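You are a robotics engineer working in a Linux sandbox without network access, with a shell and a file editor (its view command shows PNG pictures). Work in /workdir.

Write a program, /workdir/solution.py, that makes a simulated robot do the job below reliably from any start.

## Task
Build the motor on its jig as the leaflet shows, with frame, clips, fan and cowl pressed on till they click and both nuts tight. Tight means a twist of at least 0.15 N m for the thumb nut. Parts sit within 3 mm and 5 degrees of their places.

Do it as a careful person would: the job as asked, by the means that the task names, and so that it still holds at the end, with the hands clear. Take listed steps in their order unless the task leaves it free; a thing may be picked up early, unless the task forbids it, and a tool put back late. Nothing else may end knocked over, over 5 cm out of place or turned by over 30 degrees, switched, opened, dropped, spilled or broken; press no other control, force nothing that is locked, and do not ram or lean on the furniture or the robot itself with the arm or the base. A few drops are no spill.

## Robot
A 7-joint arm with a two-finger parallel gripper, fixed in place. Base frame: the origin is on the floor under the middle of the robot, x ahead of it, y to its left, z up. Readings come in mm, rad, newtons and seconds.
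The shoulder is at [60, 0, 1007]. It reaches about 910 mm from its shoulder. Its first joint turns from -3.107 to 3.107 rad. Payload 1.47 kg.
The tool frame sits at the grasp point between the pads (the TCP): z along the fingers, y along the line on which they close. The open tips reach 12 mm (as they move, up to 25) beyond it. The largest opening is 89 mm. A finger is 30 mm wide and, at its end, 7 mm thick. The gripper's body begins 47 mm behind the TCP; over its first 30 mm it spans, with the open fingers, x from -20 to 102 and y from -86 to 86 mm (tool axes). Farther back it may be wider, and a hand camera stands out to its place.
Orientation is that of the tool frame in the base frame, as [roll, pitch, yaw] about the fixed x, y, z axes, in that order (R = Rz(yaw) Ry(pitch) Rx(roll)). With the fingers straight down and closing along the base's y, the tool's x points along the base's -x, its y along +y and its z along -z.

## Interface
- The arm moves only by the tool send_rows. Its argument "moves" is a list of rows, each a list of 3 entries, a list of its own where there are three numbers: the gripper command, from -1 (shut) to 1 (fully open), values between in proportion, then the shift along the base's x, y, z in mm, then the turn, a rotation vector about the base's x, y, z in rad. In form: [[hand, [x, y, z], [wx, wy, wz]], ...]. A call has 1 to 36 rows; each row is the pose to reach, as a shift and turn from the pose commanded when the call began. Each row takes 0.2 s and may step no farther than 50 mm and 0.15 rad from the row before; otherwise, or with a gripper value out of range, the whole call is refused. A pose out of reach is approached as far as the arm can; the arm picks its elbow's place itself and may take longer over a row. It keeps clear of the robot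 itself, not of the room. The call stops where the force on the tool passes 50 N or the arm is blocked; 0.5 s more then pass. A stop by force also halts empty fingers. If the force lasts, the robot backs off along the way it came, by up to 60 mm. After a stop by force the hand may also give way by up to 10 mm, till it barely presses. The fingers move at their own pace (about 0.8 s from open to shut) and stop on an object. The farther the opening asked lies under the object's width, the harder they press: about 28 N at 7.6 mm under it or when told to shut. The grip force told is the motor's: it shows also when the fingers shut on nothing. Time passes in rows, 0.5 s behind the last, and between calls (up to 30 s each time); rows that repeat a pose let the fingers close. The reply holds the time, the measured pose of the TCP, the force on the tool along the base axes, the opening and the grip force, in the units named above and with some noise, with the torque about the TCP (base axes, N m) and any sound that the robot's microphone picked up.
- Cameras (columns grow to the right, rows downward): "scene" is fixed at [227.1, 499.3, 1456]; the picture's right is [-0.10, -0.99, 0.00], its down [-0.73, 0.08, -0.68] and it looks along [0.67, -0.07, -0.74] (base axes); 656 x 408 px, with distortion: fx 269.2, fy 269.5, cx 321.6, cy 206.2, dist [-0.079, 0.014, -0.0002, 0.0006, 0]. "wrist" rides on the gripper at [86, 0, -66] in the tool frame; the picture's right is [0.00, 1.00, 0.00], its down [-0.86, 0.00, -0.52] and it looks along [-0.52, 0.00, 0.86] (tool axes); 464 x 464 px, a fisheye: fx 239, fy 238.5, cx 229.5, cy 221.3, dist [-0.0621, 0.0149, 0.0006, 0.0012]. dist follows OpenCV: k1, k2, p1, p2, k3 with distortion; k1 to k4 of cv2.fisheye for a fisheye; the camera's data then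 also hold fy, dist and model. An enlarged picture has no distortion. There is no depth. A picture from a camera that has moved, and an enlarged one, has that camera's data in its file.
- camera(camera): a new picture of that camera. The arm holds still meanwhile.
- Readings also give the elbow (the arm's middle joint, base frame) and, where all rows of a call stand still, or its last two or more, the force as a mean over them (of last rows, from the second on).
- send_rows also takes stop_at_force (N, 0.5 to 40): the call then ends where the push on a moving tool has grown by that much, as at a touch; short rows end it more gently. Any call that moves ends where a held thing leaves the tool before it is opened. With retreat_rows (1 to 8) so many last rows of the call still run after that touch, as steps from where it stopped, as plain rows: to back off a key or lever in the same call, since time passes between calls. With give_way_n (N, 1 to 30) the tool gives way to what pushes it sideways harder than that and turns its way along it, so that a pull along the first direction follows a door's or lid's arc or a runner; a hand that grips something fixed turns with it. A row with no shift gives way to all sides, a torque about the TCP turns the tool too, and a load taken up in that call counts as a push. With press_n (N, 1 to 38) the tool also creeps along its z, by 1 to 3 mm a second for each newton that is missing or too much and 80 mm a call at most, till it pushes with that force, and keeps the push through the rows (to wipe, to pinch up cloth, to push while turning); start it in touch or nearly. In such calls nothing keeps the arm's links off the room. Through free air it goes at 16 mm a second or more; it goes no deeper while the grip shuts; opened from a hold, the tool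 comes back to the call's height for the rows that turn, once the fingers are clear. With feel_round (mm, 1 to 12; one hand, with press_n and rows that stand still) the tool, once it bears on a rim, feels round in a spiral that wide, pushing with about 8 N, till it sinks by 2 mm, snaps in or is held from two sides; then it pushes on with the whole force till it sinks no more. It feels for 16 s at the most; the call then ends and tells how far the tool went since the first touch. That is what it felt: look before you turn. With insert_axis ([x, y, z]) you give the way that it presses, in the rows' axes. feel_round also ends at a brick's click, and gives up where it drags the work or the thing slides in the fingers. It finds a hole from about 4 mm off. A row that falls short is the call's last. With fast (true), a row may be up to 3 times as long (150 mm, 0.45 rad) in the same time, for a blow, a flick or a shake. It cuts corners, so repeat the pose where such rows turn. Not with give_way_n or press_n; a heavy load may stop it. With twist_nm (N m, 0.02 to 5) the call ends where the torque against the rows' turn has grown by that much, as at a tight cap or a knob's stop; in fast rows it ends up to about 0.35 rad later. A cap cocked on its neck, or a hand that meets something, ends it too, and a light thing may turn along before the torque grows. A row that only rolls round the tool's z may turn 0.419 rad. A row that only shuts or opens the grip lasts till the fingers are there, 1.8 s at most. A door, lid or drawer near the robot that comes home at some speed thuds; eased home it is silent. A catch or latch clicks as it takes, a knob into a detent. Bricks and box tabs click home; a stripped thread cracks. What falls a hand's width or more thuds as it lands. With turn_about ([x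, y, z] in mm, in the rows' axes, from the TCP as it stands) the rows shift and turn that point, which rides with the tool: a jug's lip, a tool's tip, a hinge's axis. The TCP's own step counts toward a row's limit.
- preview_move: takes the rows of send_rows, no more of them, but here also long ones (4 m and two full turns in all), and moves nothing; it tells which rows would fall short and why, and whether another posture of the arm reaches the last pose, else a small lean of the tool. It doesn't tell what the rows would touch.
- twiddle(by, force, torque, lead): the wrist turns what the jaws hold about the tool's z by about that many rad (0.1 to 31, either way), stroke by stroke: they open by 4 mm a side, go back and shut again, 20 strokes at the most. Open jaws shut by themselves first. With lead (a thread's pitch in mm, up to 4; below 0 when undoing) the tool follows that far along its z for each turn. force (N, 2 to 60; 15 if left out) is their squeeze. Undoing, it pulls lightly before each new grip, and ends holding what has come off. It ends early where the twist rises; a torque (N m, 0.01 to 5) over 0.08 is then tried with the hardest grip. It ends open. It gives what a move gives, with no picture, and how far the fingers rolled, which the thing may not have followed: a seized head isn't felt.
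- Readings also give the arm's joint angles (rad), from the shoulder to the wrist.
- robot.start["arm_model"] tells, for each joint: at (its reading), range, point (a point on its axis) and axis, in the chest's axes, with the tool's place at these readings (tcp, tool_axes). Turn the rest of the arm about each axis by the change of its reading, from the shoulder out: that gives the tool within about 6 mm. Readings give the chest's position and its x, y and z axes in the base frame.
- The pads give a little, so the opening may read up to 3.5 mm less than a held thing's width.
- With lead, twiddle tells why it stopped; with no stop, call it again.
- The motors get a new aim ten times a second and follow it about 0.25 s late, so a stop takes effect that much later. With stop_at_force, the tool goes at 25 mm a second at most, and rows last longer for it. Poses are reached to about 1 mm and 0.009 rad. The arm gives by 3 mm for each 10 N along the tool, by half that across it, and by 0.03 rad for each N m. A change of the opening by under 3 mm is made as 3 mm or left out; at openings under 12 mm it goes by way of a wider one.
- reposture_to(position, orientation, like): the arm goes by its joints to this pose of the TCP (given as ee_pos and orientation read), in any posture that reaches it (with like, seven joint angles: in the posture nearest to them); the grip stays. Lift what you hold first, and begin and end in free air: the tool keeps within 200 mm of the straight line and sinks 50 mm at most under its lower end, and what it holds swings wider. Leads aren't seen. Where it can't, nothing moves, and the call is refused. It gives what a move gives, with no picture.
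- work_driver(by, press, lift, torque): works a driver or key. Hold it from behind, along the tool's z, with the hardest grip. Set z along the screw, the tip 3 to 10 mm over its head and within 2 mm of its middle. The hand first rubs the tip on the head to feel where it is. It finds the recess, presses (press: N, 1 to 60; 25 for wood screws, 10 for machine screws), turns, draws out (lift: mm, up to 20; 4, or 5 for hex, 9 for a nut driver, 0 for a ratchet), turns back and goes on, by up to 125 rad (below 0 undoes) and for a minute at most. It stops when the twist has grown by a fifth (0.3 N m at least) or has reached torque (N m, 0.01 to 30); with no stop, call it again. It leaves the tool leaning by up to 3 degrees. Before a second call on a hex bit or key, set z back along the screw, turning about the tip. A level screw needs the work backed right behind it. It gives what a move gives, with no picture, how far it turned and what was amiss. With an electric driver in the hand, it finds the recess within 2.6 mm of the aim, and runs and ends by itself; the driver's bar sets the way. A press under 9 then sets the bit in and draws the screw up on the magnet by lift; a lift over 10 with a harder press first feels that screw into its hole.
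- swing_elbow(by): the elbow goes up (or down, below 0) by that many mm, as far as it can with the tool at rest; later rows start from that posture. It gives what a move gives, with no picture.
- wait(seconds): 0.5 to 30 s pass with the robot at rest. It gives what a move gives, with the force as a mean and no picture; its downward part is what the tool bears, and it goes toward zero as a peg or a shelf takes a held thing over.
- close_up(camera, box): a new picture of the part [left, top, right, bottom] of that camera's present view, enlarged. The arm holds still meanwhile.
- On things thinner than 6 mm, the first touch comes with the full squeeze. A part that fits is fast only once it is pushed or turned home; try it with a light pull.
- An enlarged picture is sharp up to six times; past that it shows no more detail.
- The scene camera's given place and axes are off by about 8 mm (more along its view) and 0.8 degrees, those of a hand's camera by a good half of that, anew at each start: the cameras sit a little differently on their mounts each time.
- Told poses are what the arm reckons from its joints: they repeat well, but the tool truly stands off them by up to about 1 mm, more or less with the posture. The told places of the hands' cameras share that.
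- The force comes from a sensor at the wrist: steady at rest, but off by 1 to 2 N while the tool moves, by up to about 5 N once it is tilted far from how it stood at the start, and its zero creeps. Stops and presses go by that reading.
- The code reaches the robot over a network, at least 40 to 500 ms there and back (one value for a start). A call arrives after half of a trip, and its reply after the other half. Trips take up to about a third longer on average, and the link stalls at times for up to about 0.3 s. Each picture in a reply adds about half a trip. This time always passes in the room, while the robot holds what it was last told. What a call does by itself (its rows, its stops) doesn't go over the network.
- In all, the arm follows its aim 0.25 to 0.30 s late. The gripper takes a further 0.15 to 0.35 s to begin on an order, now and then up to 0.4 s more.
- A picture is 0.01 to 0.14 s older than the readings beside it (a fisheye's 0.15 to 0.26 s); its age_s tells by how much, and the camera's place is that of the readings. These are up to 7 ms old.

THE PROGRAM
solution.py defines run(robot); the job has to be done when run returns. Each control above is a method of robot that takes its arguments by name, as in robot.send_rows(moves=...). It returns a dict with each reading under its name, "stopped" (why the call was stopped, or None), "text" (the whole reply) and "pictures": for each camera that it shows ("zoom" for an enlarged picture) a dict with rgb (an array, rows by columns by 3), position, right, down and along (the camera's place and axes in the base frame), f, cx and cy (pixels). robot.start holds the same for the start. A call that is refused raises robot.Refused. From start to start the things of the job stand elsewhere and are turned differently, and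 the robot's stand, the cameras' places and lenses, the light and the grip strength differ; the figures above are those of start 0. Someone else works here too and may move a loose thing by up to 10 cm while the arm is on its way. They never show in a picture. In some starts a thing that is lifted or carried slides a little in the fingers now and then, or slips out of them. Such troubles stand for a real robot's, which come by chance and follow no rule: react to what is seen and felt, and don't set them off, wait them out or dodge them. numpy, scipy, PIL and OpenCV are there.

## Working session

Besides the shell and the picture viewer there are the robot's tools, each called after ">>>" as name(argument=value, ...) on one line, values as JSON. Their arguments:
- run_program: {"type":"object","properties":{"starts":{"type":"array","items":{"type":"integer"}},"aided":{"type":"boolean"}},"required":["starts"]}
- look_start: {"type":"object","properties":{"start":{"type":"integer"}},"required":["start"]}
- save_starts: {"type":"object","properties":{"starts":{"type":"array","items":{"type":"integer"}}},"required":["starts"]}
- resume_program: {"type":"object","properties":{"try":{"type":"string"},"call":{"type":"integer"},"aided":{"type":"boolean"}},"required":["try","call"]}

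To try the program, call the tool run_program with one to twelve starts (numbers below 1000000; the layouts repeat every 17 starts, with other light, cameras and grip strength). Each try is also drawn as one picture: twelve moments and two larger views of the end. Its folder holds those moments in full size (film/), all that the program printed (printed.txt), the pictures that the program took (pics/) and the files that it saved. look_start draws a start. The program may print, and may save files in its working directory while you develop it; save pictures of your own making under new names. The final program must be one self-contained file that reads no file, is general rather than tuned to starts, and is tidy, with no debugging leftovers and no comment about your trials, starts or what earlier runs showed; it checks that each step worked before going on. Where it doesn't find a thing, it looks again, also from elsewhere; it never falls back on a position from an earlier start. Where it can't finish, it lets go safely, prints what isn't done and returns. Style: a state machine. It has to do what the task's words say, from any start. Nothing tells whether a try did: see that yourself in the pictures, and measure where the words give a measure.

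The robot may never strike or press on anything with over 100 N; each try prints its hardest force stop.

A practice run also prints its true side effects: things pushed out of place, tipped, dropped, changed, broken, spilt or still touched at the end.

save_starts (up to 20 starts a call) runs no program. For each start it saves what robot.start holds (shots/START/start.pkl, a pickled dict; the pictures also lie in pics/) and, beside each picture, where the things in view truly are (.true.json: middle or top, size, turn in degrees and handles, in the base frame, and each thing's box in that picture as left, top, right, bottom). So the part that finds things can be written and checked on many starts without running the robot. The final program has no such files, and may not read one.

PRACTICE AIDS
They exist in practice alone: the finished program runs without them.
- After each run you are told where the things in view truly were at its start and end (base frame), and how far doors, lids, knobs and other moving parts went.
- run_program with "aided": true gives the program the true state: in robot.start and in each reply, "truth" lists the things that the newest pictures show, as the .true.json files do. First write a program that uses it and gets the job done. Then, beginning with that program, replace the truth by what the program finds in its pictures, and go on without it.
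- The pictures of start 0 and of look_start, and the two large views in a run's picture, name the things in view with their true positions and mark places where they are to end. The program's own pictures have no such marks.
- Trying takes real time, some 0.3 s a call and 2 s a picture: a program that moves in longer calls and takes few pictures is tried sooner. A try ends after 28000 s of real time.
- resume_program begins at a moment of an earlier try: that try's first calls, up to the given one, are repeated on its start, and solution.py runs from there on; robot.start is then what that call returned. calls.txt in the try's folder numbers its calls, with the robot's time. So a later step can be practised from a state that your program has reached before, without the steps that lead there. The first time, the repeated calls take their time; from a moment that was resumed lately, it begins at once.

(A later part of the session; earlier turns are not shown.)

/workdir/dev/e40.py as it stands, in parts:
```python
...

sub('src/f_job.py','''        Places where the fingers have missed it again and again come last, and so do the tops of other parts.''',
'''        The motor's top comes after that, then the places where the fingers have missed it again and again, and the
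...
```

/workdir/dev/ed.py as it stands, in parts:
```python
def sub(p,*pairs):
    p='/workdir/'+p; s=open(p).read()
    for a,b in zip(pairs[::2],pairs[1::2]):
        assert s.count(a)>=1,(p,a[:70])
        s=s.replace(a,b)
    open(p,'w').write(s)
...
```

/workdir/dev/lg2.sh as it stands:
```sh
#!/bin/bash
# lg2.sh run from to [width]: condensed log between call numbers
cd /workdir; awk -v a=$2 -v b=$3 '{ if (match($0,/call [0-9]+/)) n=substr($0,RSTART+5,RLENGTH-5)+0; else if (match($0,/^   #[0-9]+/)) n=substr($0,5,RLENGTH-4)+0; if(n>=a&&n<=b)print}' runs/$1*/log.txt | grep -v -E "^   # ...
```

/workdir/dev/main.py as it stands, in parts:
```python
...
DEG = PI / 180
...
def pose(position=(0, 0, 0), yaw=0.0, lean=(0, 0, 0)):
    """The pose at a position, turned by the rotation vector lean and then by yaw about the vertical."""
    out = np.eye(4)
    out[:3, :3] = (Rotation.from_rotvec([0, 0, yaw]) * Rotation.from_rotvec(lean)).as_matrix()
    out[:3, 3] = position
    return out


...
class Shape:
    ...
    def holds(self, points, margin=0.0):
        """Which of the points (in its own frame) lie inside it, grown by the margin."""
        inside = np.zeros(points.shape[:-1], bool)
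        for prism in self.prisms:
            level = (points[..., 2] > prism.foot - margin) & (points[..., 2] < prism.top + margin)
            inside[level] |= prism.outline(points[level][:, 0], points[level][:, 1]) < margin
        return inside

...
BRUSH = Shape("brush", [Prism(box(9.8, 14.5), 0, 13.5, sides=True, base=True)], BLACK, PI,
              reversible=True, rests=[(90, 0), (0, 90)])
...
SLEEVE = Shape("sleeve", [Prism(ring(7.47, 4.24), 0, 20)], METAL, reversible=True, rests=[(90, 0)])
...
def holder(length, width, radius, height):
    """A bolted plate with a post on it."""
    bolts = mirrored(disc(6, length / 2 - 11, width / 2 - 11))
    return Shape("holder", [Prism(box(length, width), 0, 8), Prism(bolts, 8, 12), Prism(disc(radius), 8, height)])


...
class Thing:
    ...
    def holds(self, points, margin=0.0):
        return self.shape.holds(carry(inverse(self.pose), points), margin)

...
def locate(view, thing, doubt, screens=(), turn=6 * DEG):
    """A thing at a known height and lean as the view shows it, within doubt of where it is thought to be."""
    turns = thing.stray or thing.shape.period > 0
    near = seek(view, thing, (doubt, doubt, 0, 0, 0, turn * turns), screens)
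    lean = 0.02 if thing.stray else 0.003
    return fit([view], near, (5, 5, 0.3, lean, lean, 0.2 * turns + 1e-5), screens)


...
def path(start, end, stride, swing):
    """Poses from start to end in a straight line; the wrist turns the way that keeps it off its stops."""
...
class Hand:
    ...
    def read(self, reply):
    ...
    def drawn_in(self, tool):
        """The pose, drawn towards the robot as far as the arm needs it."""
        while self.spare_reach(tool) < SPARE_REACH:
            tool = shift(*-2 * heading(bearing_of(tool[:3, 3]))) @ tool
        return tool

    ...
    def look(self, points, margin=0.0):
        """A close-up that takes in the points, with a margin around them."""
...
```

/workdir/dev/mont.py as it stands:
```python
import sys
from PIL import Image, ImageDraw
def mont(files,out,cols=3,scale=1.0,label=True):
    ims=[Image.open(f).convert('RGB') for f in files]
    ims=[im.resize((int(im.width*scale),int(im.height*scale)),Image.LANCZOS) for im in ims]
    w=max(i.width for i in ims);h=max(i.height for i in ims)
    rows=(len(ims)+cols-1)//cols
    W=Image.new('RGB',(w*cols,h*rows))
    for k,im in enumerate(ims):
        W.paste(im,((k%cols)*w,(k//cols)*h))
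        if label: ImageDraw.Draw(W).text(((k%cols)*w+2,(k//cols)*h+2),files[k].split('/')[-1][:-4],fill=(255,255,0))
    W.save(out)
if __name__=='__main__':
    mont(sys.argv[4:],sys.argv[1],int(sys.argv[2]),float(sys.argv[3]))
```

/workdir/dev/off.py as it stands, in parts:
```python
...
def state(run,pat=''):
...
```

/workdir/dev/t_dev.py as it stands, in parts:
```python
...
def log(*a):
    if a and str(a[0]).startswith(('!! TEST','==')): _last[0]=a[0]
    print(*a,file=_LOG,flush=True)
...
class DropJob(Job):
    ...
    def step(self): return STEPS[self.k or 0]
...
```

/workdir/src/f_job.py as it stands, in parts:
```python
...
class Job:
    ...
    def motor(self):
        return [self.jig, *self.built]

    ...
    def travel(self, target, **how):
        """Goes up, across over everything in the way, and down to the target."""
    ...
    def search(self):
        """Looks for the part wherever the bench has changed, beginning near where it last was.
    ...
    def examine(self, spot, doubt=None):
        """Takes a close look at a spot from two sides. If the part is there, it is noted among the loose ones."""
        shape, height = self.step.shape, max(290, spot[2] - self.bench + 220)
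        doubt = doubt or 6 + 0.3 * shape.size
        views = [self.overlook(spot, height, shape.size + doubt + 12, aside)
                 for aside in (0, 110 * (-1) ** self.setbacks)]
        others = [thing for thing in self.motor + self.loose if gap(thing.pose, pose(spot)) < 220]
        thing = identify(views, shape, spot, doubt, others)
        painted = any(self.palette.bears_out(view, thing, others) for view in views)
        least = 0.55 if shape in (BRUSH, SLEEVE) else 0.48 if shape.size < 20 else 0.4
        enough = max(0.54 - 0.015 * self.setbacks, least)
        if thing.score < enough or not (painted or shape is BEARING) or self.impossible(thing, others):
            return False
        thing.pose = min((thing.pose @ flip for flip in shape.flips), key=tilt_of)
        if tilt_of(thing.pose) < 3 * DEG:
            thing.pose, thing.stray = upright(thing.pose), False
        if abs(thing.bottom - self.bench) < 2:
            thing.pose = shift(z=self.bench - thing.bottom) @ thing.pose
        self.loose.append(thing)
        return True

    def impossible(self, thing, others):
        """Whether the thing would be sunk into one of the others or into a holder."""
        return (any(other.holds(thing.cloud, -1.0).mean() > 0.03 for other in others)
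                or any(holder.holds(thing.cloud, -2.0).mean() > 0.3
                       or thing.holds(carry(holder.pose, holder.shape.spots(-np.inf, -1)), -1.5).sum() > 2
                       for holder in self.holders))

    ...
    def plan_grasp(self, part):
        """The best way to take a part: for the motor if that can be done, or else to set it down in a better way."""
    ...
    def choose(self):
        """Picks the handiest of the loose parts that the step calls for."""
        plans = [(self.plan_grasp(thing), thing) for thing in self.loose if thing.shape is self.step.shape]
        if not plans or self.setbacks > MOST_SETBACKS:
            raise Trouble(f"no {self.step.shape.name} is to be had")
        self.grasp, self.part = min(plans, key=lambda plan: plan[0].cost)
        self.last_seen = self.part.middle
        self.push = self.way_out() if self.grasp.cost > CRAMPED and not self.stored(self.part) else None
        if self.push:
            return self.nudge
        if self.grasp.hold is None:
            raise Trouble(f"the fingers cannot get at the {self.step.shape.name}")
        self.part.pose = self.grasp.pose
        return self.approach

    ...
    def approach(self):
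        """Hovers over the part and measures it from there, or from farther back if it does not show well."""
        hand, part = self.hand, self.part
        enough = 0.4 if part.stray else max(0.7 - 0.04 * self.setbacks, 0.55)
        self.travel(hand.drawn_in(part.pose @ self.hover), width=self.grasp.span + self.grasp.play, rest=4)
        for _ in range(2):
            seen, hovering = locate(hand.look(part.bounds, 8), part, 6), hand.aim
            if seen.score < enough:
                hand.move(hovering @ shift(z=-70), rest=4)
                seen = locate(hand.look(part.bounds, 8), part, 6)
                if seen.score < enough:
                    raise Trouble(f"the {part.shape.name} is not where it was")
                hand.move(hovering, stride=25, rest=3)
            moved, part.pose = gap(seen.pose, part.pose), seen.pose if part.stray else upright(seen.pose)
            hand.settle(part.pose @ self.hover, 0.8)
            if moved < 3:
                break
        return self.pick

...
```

```bash
cd /workdir; dev/lg2.sh 034_start73 688 1260 150 | grep -v "^ #.*reposture\|^ slip" | awk '!/identify at/ || $0 ~ /S0\.[5-9]|S1/' | grep -v "^ fit.* s0\.[0-4]" | head -70; python3 dev/mont.py pics/m.png 4 0.55 runs/034_start73/ov/{0535,0592,0594,0686}*
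```

```text
 #688 8 {'stop': 6} t1783 p[125.1 -5.5 1.5] F[ 0.2 -1.4 -0.1] w34.3 stopped in row 7:
!! SETBACK pick the fingers met something on their way to the thumb nut
== 15 thumb nut search call 689 real 1721
 #690 25 t1790 p[101.2 -53. 269.3] F[ 0. -1.5 -0.9] w88.9 heard: thud, thud, thud, thud
 fit 0757_3_thumbnut s0.66 n163 J[118.11 0.82 -33.49] yaw38.9 up[ 0.21 -0.54]
 grasp at [677.7 171.68 766.78] wrist -82 tilt 0 room 2 cost 29 span 23.0
 fit 0759_4_thumbnut s0.98 n93 J[117.95 0.91 -33.87] yaw-21.1 up[ 0.03 -0.02]
 #760 8 {'stop': 6} t1980 p[117.5 1.3 -6.7] F[ 0. -1.7 -0.3] w34.6
== 15 thumb nut bring call 762 real 1871
 fit 0764_5_thumbnut s0.97 n90 J[ -1.65 0.99 133.9 ] yaw-1.4 up[ 0.09 -0.34]
 fit 0765_6_fanendsh s0.79 n192 J[ 0.1 1. 96.02] yaw-0.8 up[-0.05 0.01]
== 15 thumb nut insert call 765 real 1876
 #768 4 {'stop': 5} t1996 p[ 43.1 0.3 141.3] F[-1.5 -2.9 2. ] w22.8
== 15 thumb nut check call 770 real 1882
 fit 0776_0_thumbnut s0.90 n93 J[ 43.64 0.05 114.47] yaw-0.8 up[ 0.29 -0. ]
== 15 thumb nut fasten call 776 real 1884
 #780 twiddle {'by': 16, 'forc': 20, 'torq': 0.22, 'lead': 0.9} t2071 p[ 44.1 0.2 144. ] F[-0.4 -1.8 -0.4] w34.6 fingers rolled: 16.005 strokes: 7
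 fit 0782_1_thumbnut s0.99 n93 J[ 43.7 -0.14 111.66] yaw-0.8 up[0.2 0.01]
 #786 twiddle {'by': 16, 'forc': 20, 'torq': 0.22, 'lead': 0.9} t2139 p[ 44.4 0.2 141.8] F[-0.1 -2.1 -0.4] w34.6 fingers rolled: 16.005 strokes: 7
 fit 0788_2_thumbnut s0.99 n93 J[ 43.78 -0.27 109.16] yaw-0.8 up[ 0.15 -0.02]
 #791 twiddle {'by': 16, 'forc': 20, 'torq': 0.22, 'lead': 0.9} t2188 p[ 44.1 0.2 140.2] F[-0.2 -1.8 -0.2] w34.3 fingers rolled: 5.899 strokes: 6 stop
 fit 0793_3_thumbnut s0.99 n93 J[ 43.75 -0.27 108.56] yaw-0.8 up[0.01 0.03]
== 15 thumb nut count_in call 794 real 2088
 grasp at [600.46 214.17 914.85] wrist -1 tilt 22 room 3 cost 51 span 22.8 TURN to 0 slant 10 drop 0.0
!! SETBACK approach the thumb nut is not where it was
== 16 thumb nut search call 799 real 2093
 fit 0863_5_thumbnut s0.67 n145 J[ 43.53 -0.33 108.3 ] yaw43.3 up[ 0.14 -0.27]
 grasp at [624.13 223.58 909.08] wrist -68 tilt 0 room 2 cost 19 span 23.0
 fit 0865_6_thumbnut s0.97 n93 J[ 43.51 -0.29 108.47] yaw178.3 up[0.05 0.02]
 #869 8 {'stop': 6} t2381 p[ 42.6 0.1 135.1] F[-0.4 -1.9 -0.1] w34.3
!! SETBACK pick what the fingers took for the thumb nut does not come loose
== 16 thumb nut search call 874 real 2242
 fit 0934_4_thumbnut s0.51 n253 J[-29.05 23.71 117.41] yaw-156.3 up[-21.05 47.58]
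 fit 0938_6_thumbnut s0.75 n147 J[ 43.49 -0.13 108.34] yaw44.9 up[0.23 0.15]
 grasp at [624.24 223.74 909.11] wrist -67 tilt 0 room 2 cost 43 span 23.0
 fit 0940_7_thumbnut s0.94 n93 J[ 43.71 0.27 108.44] yaw179.9 up[0.04 0.02]
 #943 8 {'stop': 6} t2570 p[ 44.1 0.5 135.1] F[ 0.3 -1.9 -0.2] w35.3
!! SETBACK pick what the fingers took for the thumb nut does not come loose
== 16 thumb nut search call 948 real 2387
 fit 1012_7_thumbnut s0.79 n119 J[ 43.26 -0.69 108.12] yaw44.8 up[0.12 0.05]
 grasp at [623.63 207.51 908.21] wrist 70 tilt 0 room 1 cost 50 span 22.6 TURN to 0 slant 0 drop 0.0
 fit 1014_8_thumbnut s0.92 n93 J[ 43.39 -0.56 108.27] yaw44.8 up[-0.03 0.02]
 #1015 8 {'stop': 6} t2751 p[ 54.1 -11.9 134.2] F[-0.1 -2.2 0.1] w34.3
!! SETBACK pick what the fingers took for the thumb nut does not come loose
== 16 thumb nut search call 1020 real 2528
 fit 1084_8_thumbnut s0.84 n75 J[ 44.74 -0.85 107.21] yaw48.3 up[-0.69 0.48]
== 16 thumb nut survey call 1092 real 2666
fan 0.90 [558. 123.] | cowl 0.75 [751. 52.]
!! SETBACK choose no thumb nut is to be had
== 16 thumb nut search call 1117 real 2685
 fit 1181_2_thumbnut s0.75 n146 J[ 44.62 -0.11 108.59] yaw40.8 up[ 0.12 -0.33]
 grasp at [641. 221.8 908.68] wrist -25 tilt 0 room 2 cost 45 span 22.6 TURN to 0 slant 0 drop 0.0
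 fit 1183_3_thumbnut s1.00 n93 J[ 44.41 0.11 108.44] yaw40.8 up[-0.02 -0.01]
 #1184 8 {'stop': 6} t3147 p[ 56.8 10.3 134.3] F[-0.1 -2.8 -0.8] w34.3
!! SETBACK pick what the fingers took for the thumb nut does not come loose
== 16 thumb nut search call 1189 real 2813
 fit 1253_3_thumbnut s0.72 n114 J[ 44.41 -0.76 107.97] yaw47.6 up[-0.39 0.81]
 grasp at [624.44 222.65 908.74] wrist 86 tilt 0 room -1 cost 60 span 23.0
 fit 1255_4_thumbnut s0.89 n93 J[ 44.5 -0.01 108.13] yaw-27.4 up[-0.03 0.01]
 #1256 8 {'stop': 6} t3327 p[ 44.8 0.4 137.2] F[-1.2 -2.5 2.4] w29.0
== 16 thumb nut bring call 1258 real 2943
 #1259 36 t3337 p[-60.1 8.3 181.4] F[-0.2 -3. -0.8] w0.0 stopped in row 23: the held thing left the tool
!! SETBACK bring the thumb nut was lost or held up on the way
 #1260 2 t3338 p[-59.4 8. 181.4] F[-0.1 -2.8 -0.7] w0.0 heard: thud
```

View /workdir/pics/m.png

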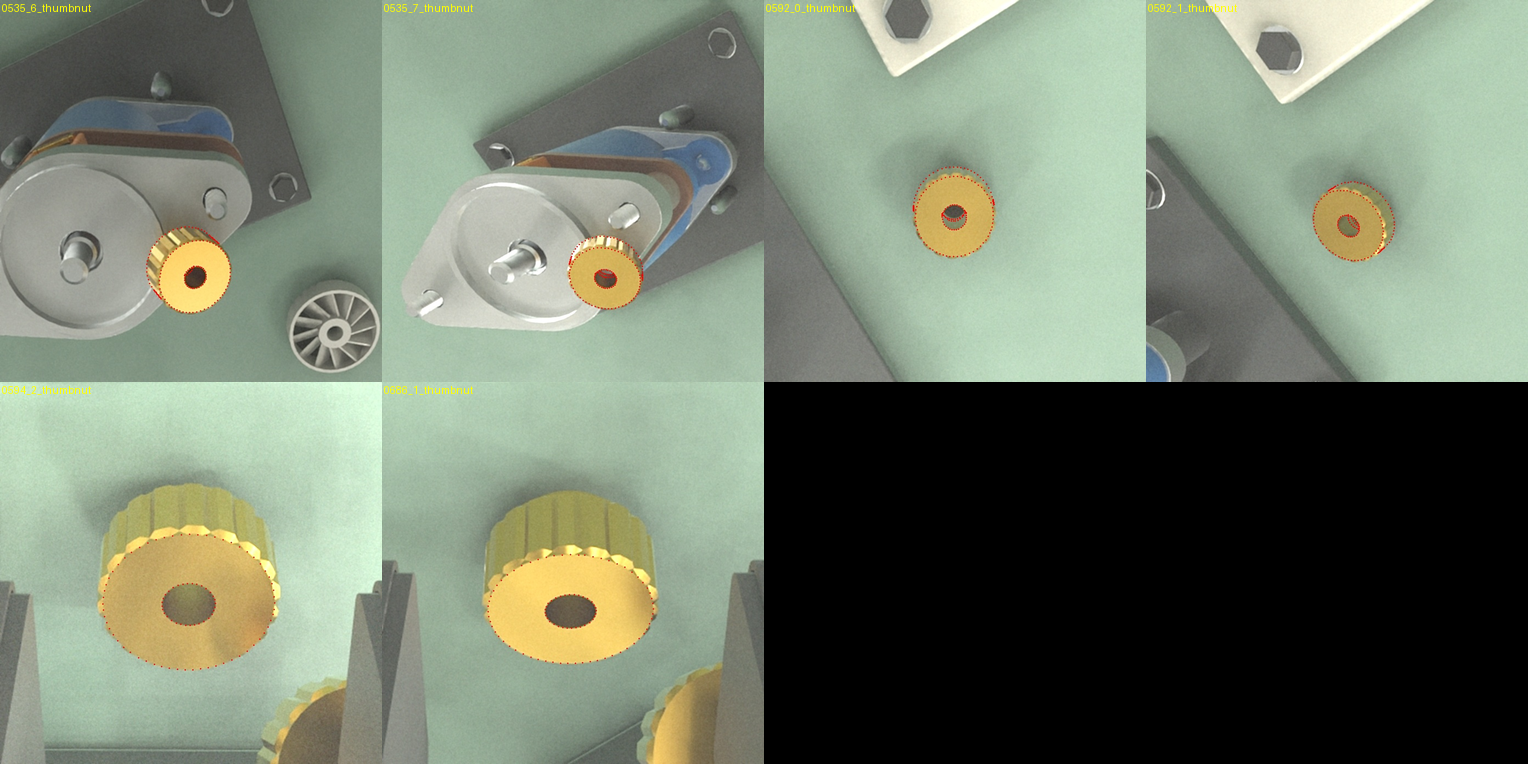

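```bash
cd /workdir; dev/lg2.sh 034_start75 105 225 150 | head -90; grep -A8 "TEST skew" runs/034*/log.txt | grep -oE "start7[0-9]| w[0-9.]+$" | tr '\n' ' '
```

```text
 fit 0106_0_frame s0.76 n299 J[0.49 0.79 9.96] yaw-0.3 up[-0.16 -0.15]
 fit 0106_2_frame s0.76 n299 J[0.49 0.79 9.96] yaw-0.3 up[-0.16 -0.15]
== 2 frame count_in call 106 real 191
 grasp at [257.44 388.24 804.61] wrist -79 tilt 0 room 39 cost 16 span 13.2
 fit 0108_3_magnet s0.96 n163 J[-323.69 -159.27 -33.87] yaw29.0 up[ 0.04 -0.11]
 TEST skew
 #109 8 {'stop': 6} t229 p[-333.1 -144. 30.1] F[ 0.3 0.4 -0.2] w24.8
== 3 magnet bring call 111 real 202
 fit 0113_4_magnet s0.75 n122 J[-44.05 -0.63 127.18] yaw4.9 up[0.85 0.61]
 fit 0114_5_frame s0.77 n362 J[0.75 0.53 9.71] yaw-0.3 up[-0.12 -0.05]
 slip [-0.96 1.03 0.28] [-0.2 -0.6 -5.12]
== 3 magnet insert call 114 real 209
 #117 12 {'stop': 5} t246 p[ 1.6 19.8 130.9] F[0.6 0.4 0.3] w12.8 stopped in row 4:
 #119 7 {'stop': 5} t249 p[ 1.3 19.2 138.3] F[ 0.6 0.3 -0.8] w12.8
!! SETBACK insert the magnet does not go in
 fit 0121_6_magnet s0.75 n123 J[ 0.91 0.09 73.58] yaw0.2 up[-0.4 0.36]
 fit 0121_7_magnet s0.75 n123 J[ 0.98 0.03 73.49] yaw0.4 up[-0.64 0.47]
== 3 magnet set_down call 121 real 216
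 fit 0123_8_magnet s0.86 n122 J[-175.56 62.78 -21.91] yaw13.8 up[0.17 0.05]
 #128 5 {'stop': 4} t266 p[-178.9 80.7 30.2] F[0.6 0.4 0.4] w12.8
 grasp at [523.46 437.45 804.29] wrist -75 tilt 0 room 39 cost 4 span 13.2
 fit 0132_9_magnet s0.72 n163 J[-175.16 62.56 -34.13] yaw10.8 up[-0.01 -0.09]
 #136 8 {'stop': 6} t285 p[-178.9 80. 29.9] F[0.8 0.4 0.1] w26.0
== 3 magnet bring call 138 real 244
 fit 0140_0_magnet s0.75 n130 J[-43.94 -0.12 128.17] yaw3.7 up[0.56 0.26]
 fit 0140_1_magnet s0.70 n109 J[-49.56 0.44 125.09] yaw1.2 up[3.85 0.2 ]
 fit 0141_2_frame s0.82 n358 J[ 0.48 0.74 10.07] yaw-0.3 up[-0.12 -0.04]
 slip [-0.77 1.04 0.22] [-0.41 -0.63 -3.92]
== 3 magnet insert call 141 real 252
 #145 12 {'stop': 5} t302 p[ 1.2 19.4 131. ] F[0.3 0.4 0.2] w12.4 stopped in row 5:
 #147 7 {'stop': 5} t305 p[ 1.2 18.9 139. ] F[ 0.7 0.5 -0.7] w12.4
!! SETBACK insert the magnet does not go in
 fit 0149_3_magnet s0.67 n130 J[ 1.43 -0.09 74.18] yaw-0.3 up[-0.72 0.28]
 fit 0149_4_magnet s0.70 n122 J[ 1.25 0.01 73.91] yaw-0.6 up[-0.98 0.21]
== 3 magnet set_down call 149 real 260
 fit 0151_5_magnet s0.80 n128 J[-176.29 63.28 -22.52] yaw13.4 up[ 0.12 -0.31]
 #153 5 {'stop': 4} t317 p[-179.8 81.5 30.1] F[0.5 0.2 2. ] w12.4
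 grasp at [523.46 437.45 804.29] wrist -75 tilt 0 room 39 cost 4 span 13.2
 fit 0157_6_magnet s0.74 n162 J[-175.63 63.15 -34.05] yaw11.1 up[-0.02 -0.11]
 #160 8 {'stop': 6} t334 p[-179.2 80.2 29.8] F[0.7 0.2 0.2] w25.6
== 3 magnet bring call 162 real 286
 fit 0164_7_magnet s0.77 n122 J[-43.99 0.18 127.52] yaw3.6 up[ 0.71 -0.53]
 fit 0165_8_frame s0.83 n360 J[ 0.62 0.61 10.17] yaw-0.3 up[-0.14 -0.04]
 slip [-0.19 0.85 0.26] [ 0.38 -0.7 -3.94]
== 3 magnet insert call 165 real 292
 #167 12 {'stop': 5} t347 p[ 0.2 20.1 130.7] F[0.7 0.5 0.6] w12.4 stopped in row 4:
 #169 7 {'stop': 5} t350 p[ 0.3 19.8 138.5] F[ 1.1 0.4 -0.3] w12.4
!! SETBACK insert the magnet does not go in
 fit 0171_9_magnet s0.76 n130 J[ 0.65 1.22 74.24] yaw0.2 up[-0.36 -0.17]
== 3 magnet set_down call 171 real 298
 fit 0173_0_magnet s0.80 n129 J[-175.73 62.34 -21.37] yaw13.3 up[-0.31 0.04]
 #175 5 {'stop': 4} t362 p[-179.7 81.2 29.8] F[0.7 0. 2.2] w12.4
 grasp at [523.46 437.45 804.29] wrist -75 tilt 0 room 39 cost 4 span 13.2
 fit 0179_1_magnet s0.93 n162 J[-175.16 62.51 -34.07] yaw3.4 up[-0.01 -0.09]
 #183 8 {'stop': 6} t381 p[-175.9 80.2 30.2] F[1. 0.3 0.4] w25.6
== 3 magnet bring call 185 real 325
 fit 0187_2_magnet s0.89 n122 J[-45.02 0.29 128.18] yaw2.7 up[-0.12 -0.15]
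 fit 0188_3_frame s0.78 n362 J[ 0.58 0.93 10.05] yaw-0.3 up[-0.13 -0.06]
 slip [-0.75 0.73 0.26] [ 0.16 0.06 -3.21]
== 3 magnet insert call 188 real 331
 #190 12 {'stop': 5} t395 p[ 1.9 19.5 95.3] F[1.1 0.5 0.5] w13.2
== 3 magnet check call 192 real 336
 fit 0198_5_magnet s0.93 n127 J[ 0.62 0.68 13.39] yaw0.0 up[-0.16 -0.32]
 fit 0198_7_magnet s0.93 n127 J[ 0.61 0.68 13.37] yaw0.1 up[-0.16 -0.32]
== 3 magnet count_in call 198 real 339
 grasp at [346.71 454.34 780.19] wrist -14 tilt 30 room 8 cost 43 span 40.1 TURN to 0 slant 30 drop 0.0
 fit 0200_8_magnet s0.93 n127 J[-315.18 -9.1 -33.44] yaw178.6 up[ 0. -0.09]
 #203 13 {'stop': 6} t421 p[-315.6 -33.1 6.2] F[0.4 0.2 1.3] w52.0
== 4 magnet set_down call 205 real 357
 fit 0207_9_magnet s0.89 n123 J[-381.44 -62.03 -21.8 ] yaw-174.4 up[0.29 0.21]
 #209 5 {'stop': 4} t432 p[-380.9 -86. 6.3] F[0.5 0.2 1.1] w40.4 stopped in row 5:
 grasp at [269.24 466.93 804.29] wrist -105 tilt 0 room 31 cost 5 span 13.2
 fit 0213_0_magnet s0.91 n161 J[-382.64 -62.58 -34.12] yaw-174.5 up[-0.03 -0.05]
 #215 8 {'stop': 6} t445 p[-381.4 -80.7 30. ] F[0.7 0.2 0.4] w25.2
== 4 magnet bring call 217 real 370
 fit 0219_1_magnet s0.85 n110 J[-44.97 0.83 128.15] yaw-179.6 up[ 0.14 -0.75]
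 fit 0220_2_frame s0.79 n355 J[ 0.61 0.77 10.09] yaw-0.4 up[-0.1 -0.1]
 slip [-0.25 0.5 0.08] [ 0.75 -0.02 -0.53]
== 4 magnet insert call 220 real 377
 #222 12 {'stop': 5} t462 p[ 0.2 -15.9 95.2] F[0.8 0.3 0.6] w13.2
== 4 magnet check call 224 real 383
start73 start73  w25.5 start73  w12.9 start73  w12.9 start73 start73  w12.9 start73  w12.9 start73 start73 start74 start74  w25.2 start74  w12.8 start74  w13.2 start74 start74  w13.2 start74  w13.2 start74 start74 start75 start75  w24.8 start75  w12.8 start75  w12.8 start75 start75  w12.8 start75 start75 start75 start76 start76  w25.0 start76  w12.8 start76  w12.8 start76 start76  w12.8 start76  w12.8 start76 start76 start77 start77  w25.3 start77  w12.8 start77  w12.8 start77 start77  w12.8 start77  w12.8 start77 start77 start78 start78  w25.2 start78  w12.2 start78  w12.2 start78 start78  w12.2 start78  w12.2 start78 start78 
```

```bash
cd /workdir/dev; PYTHONPATH=. python3 - <<'E'
from ed import *
sub('src/f_job.py','''        """Picks the handiest of the loose parts that the step calls for."""
        plans = [(self.plan_grasp(thing), thing) for thing in self.loose if thing.shape is self.step.shape]
''','''        """Picks the handiest of the loose parts that the step calls for, but first one that lies on the motor."""
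        parts = [thing for thing in self.loose if thing.shape is self.step.shape]
        in_the_way = [thing for thing in parts if thing.bottom > self.jig.pose[2, 3] - 8]
        plans = [(self.plan_grasp(thing), thing) for thing in in_the_way or parts]
''','''        """Whether the thing would be sunk into one of the others or into a holder."""
        return (any(other.holds(thing.cloud, -1.0).mean() > 0.03 for other in others)
''','''        """Whether the thing would be one of the others, or be sunk into one or into a holder."""
        return (any(other.holds(thing.cloud, -1.0).mean() > 0.03 or other.holds(thing.cloud, 1.0).mean() > 0.55
                    for other in others)
''','''        self.travel(hand.drawn_in(part.pose @ self.hover), width=self.grasp.span + self.grasp.play, rest=4)
        for _ in range(2):
            seen, hovering = locate(hand.look(part.bounds, 8), part, 6), hand.aim
''','''        turn = 6 * DEG * min(1 + self.setbacks, 3)
        self.travel(hand.drawn_in(part.pose @ self.hover), width=self.grasp.span + self.grasp.play, rest=4)
        for _ in range(2):
            seen, hovering = locate(hand.look(part.bounds, 8), part, 6, turn=turn), hand.aim
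''','seen = locate(hand.look(part.bounds, 8), part, 6)\n','seen = locate(hand.look(part.bounds, 8), part, 6, turn=turn)\n')
E
cd ..; dev/build.sh t_dev.py; cd dev; cat > x37.py <<'E'
from off import *
import re,os
# share of a found part's skin within 1 mm of other things, for all finds
out=[]
for d in sorted(glob.glob('/workdir/runs/03*')):
    if not os.path.exists(d+'/log.txt'): continue
    L=open(d+'/log.txt').read(); run=os.path.basename(d)
    for m in re.finditer(r'identify at .*\n\s+fit (\d+)_\d_(\w+) s([\d.]+) .*\n== \d+ .* choose call (\d+)',L):
        a=re.search(r'SETBACK.*|(set_down|bring|nudge) call',L[m.end():m.end()+5000])
        try: job=state(run,f'{int(m[1]):04d}_')
        except Exception: continue
        t=job.loose[-1]; out.append((max([o.holds(t.cloud,1.0).mean() for o in job.motor+job.loose[:-1]]),run,m[1],m[2],a and a[0][:60]))
for o in sorted(out,key=lambda o:-o[0])[:16]: print(o)
E
python3 x37.py; cd ..; dev/lg2.sh 034_start76 153 240 150 | awk '!/identify at/ || $0 ~ /S0\.[4-9]|S1/' | grep -v "^ fit.* s0\.[0-3]" | head -40;  dev/lg2.sh 034_start76 636 770 150 | awk '!/identify at/ || $0 ~ /S0\.[4-9]|S1/' | grep -v "^ fit.* s0\.[0-3]" | head -40
```

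```text
(np.float64(1.0), '034_start73', '0863', 'thumbnut', 'SETBACK pick what the fingers took for the thumb nut does no')
(np.float64(1.0), '034_start73', '0938', 'thumbnut', 'SETBACK pick what the fingers took for the thumb nut does no')
(np.float64(1.0), '034_start73', '1012', 'thumbnut', 'SETBACK pick what the fingers took for the thumb nut does no')
(np.float64(1.0), '034_start73', '1181', 'thumbnut', 'SETBACK pick what the fingers took for the thumb nut does no')
(np.float64(1.0), '034_start73', '1253', 'thumbnut', 'bring call')
(np.float64(0.14), '034_start77', '0227', 'brush', 'bring call')
(np.float64(0.11278195488721804), '032_start60', '0324', 'clip', 'bring call')
(np.float64(0.11278195488721804), '032_start60', '0362', 'clip', 'SETBACK approach the clip is not where it was')
(np.float64(0.09333333333333334), '030_start41', '0267', 'brush', 'bring call')
(np.float64(0.0873015873015873), '034_start73', '0343', 'sleeve', 'bring call')
(np.float64(0.051833122629582805), '033_start65', '0696', 'fan', 'SETBACK approach the fan is not where it was')
(np.float64(0.04804045512010114), '033_start65', '0574', 'fan', 'SETBACK approach the fan is not where it was')
(np.float64(0.041719342604298354), '034_start78', '0624', 'fan', 'bring call')
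(np.float64(0.038910505836575876), '034_start74', '0487', 'thumbnut', 'bring call')
(np.float64(0.03807471264367816), '034_start78', '0698', 'cowl', 'bring call')
(np.float64(0.034482758620689655), '031_start55', '0257', 'armature', 'SETBACK pick the armature did not come up with the fingers')
 #153 16 {'stop': 6} t313 p[-324.9 49.7 93.3] F[-0.3 -0.2 0.3] w32.0
== 5 armature bring call 155 real 262
!! TEST DROP at row 5 of 33
!! SETBACK bring the armature was lost or held up on the way
 slip [0. 0. 0.] [-0. -0. 0.]
== 5 armature search call 158 real 265
 fit 0164_9_armature s0.46 n529 J[-261.23 47.34 -17.67] yaw53.6 up[ 46.11 -33.99]
== 5 armature survey call 198 real 366
bearing 0.89 [804. 158.] | brush p 0.76 [861. 101.] | fan 0.88 [716. 270.] | sleeve 0.87 [756. -32.] | thumb n 0.86 [703. 9.] | sleeve 0.86 [715. 64.]
!! SETBACK choose no armature is to be had
== 5 armature search call 223 real 423
 fit 0229_7_armature s0.55 n503 J[-260.69 43.3 -24.86] yaw55.7 up[ 46.51 -31.77]
 grasp at [452.7 405.78 775.77] wrist -125 tilt 29 room 9 cost 53 span 34.6 TURN to 0 slant 50 drop 0.0
 fit 0231_8_armature s0.79 n525 J[-259.85 44.19 -25.05] yaw55.1 up[ 46.26 -32.31]
 #233 18 {'stop': 6} t503 p[-206.4 7.5 1.8] F[ 0.6 0.1 -0.4] w46.4
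== 5 armature set_down call 235 real 456
 fit 0237_9_armature s0.59 n386 J[-324.13 50.72 28.36] yaw86.9 up[-0.16 -0.2 ]
 fit 0237_0_armature s0.89 n388 J[-325.04 50.49 28.09] yaw87.0 up[ 0.48 -0.03]
 #240 14 {'stop': 4} t520 p[-340.7 50.7 42.2] F[ 1. -0.6 0.9] w34.6
== 18 cowl bring call 637 real 1366
!! TEST DROP at row 31 of 36
 #638 35 t1650 p[-46.6 1.2 164.5] F[-0.1 0.3 0.1] w66.6 heard: thud
!! SETBACK bring the cowl was lost or held up on the way
 slip [0. 0. 0.] [ 0. -0. -0.]
== 18 cowl search call 640 real 1372
 fit 0646_8_cowl s0.43 n622 J[-109.11 12.97 -9.59] yaw58.4 up[-0.08 0.24]
 fit 0650_0_cowl s0.54 n572 J[-100.05 17.03 -4.44] yaw90.1 up[57.23 0.08]
== 18 cowl survey call 704 real 1628

!! SETBACK choose no cowl is to be had
== 18 cowl search call 729 real 1650
 fit 0735_8_cowl s0.50 n620 J[-109.25 13.22 -9.97] yaw39.0 up[ 0.41 -0.15]
 grasp at [523.67 347.4 766.96] wrist 78 tilt 30 room 8 cost 80 span 57.6 TURN to 90 slant 60 drop 0.0
 fit 0737_9_cowl s0.51 n310 J[-109.25 12.79 -9.78] yaw42.4 up[0.3 0.18]
 #741 11 {'stop': 6} t1954 p[-116. 14.7 -7.1] F[-0.3 -0.4 1.5] w70.1
== 18 cowl set_down call 743 real 1711
 fit 0745_0_cowl s0.51 n306 J[-204.99 -87.24 6.37] yaw62.9 up[-50.99 26.12]
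 fit 0745_1_cowl s0.50 n308 J[-205.04 -87.18 6.21] yaw62.8 up[-50.98 26.15]
 #747 5 {'stop': 4} t1970 p[-202.1 -88.7 2.4] F[ 0.7 1.5 -0.3] w57.6 stopped in row 5:
 #751 reposture_to t1979 p[-169. -128.6 326.2] F[0. 0.1 0.2] w67.5
 fit 0755_3_cowl s0.46 n330 J[-206.55 -90.77 -6.04] yaw-116.5 up[-51.27 25.57]
 grasp at [375.26 363.18 779.54] wrist 59 tilt 30 room 13 cost 49 span 57.6 TURN to 0 slant 60 drop 0.0
 fit 0757_4_cowl s0.72 n650 J[-206.36 -91.37 -4.95] yaw-116.8 up[-51.12 25.87]
 #759 12 {'stop': 6} t2009 p[-231.5 -78.5 5.6] F[-0.5 -0.3 1.3] w69.4
== 18 cowl set_down call 761 real 1748
 fit 0763_5_cowl s0.75 n578 J[-240.3 -80.02 -21.46] yaw-114.9 up[-0.14 -0.14]
 #765 6 {'stop': 4} t2022 p[-230.5 -84. -6.1] F[ 1.4 1.4 -0.5] w57.3 stopped in row 6:
 grasp at [368.15 367.75 764.64] wrist -0 tilt 0 room 24 cost 2 span 57.6
 #769 reposture_to t2032 p[-191.9 -127.5 326.8] F[-0.4 -0.1 0.6] w67.5
 fit 0771_6_cowl s0.86 n587 J[-240.13 -80.09 -34.27] yaw95.0 up[-0.02 -0.06]
```

```bash
cd /workdir/dev; PYTHONPATH=. python3 - <<'E'
from ed import *
sub('src/f_job.py','''        least = 0.55 if shape in (BRUSH, SLEEVE) else 0.48 if shape.size < 20 else 0.4
        enough = max(0.54 - 0.015 * self.setbacks, least)
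''','''        enough = (0.55 if shape in (BRUSH, SLEEVE) else 0.5 if shape.size < 20 else 0.46) - 0.01 * self.setbacks
''','.mean() > 0.55\n','.mean() > 0.4\n')
E
echo '{"until":99,"slips":4,"late":1,"seed":9}' > cfg.json; cd ..; dev/build.sh t_dev.py; awk 'length>120{print FILENAME": "FNR}' src/*.py; cp -r src src_035
```

```text
(no output)
```

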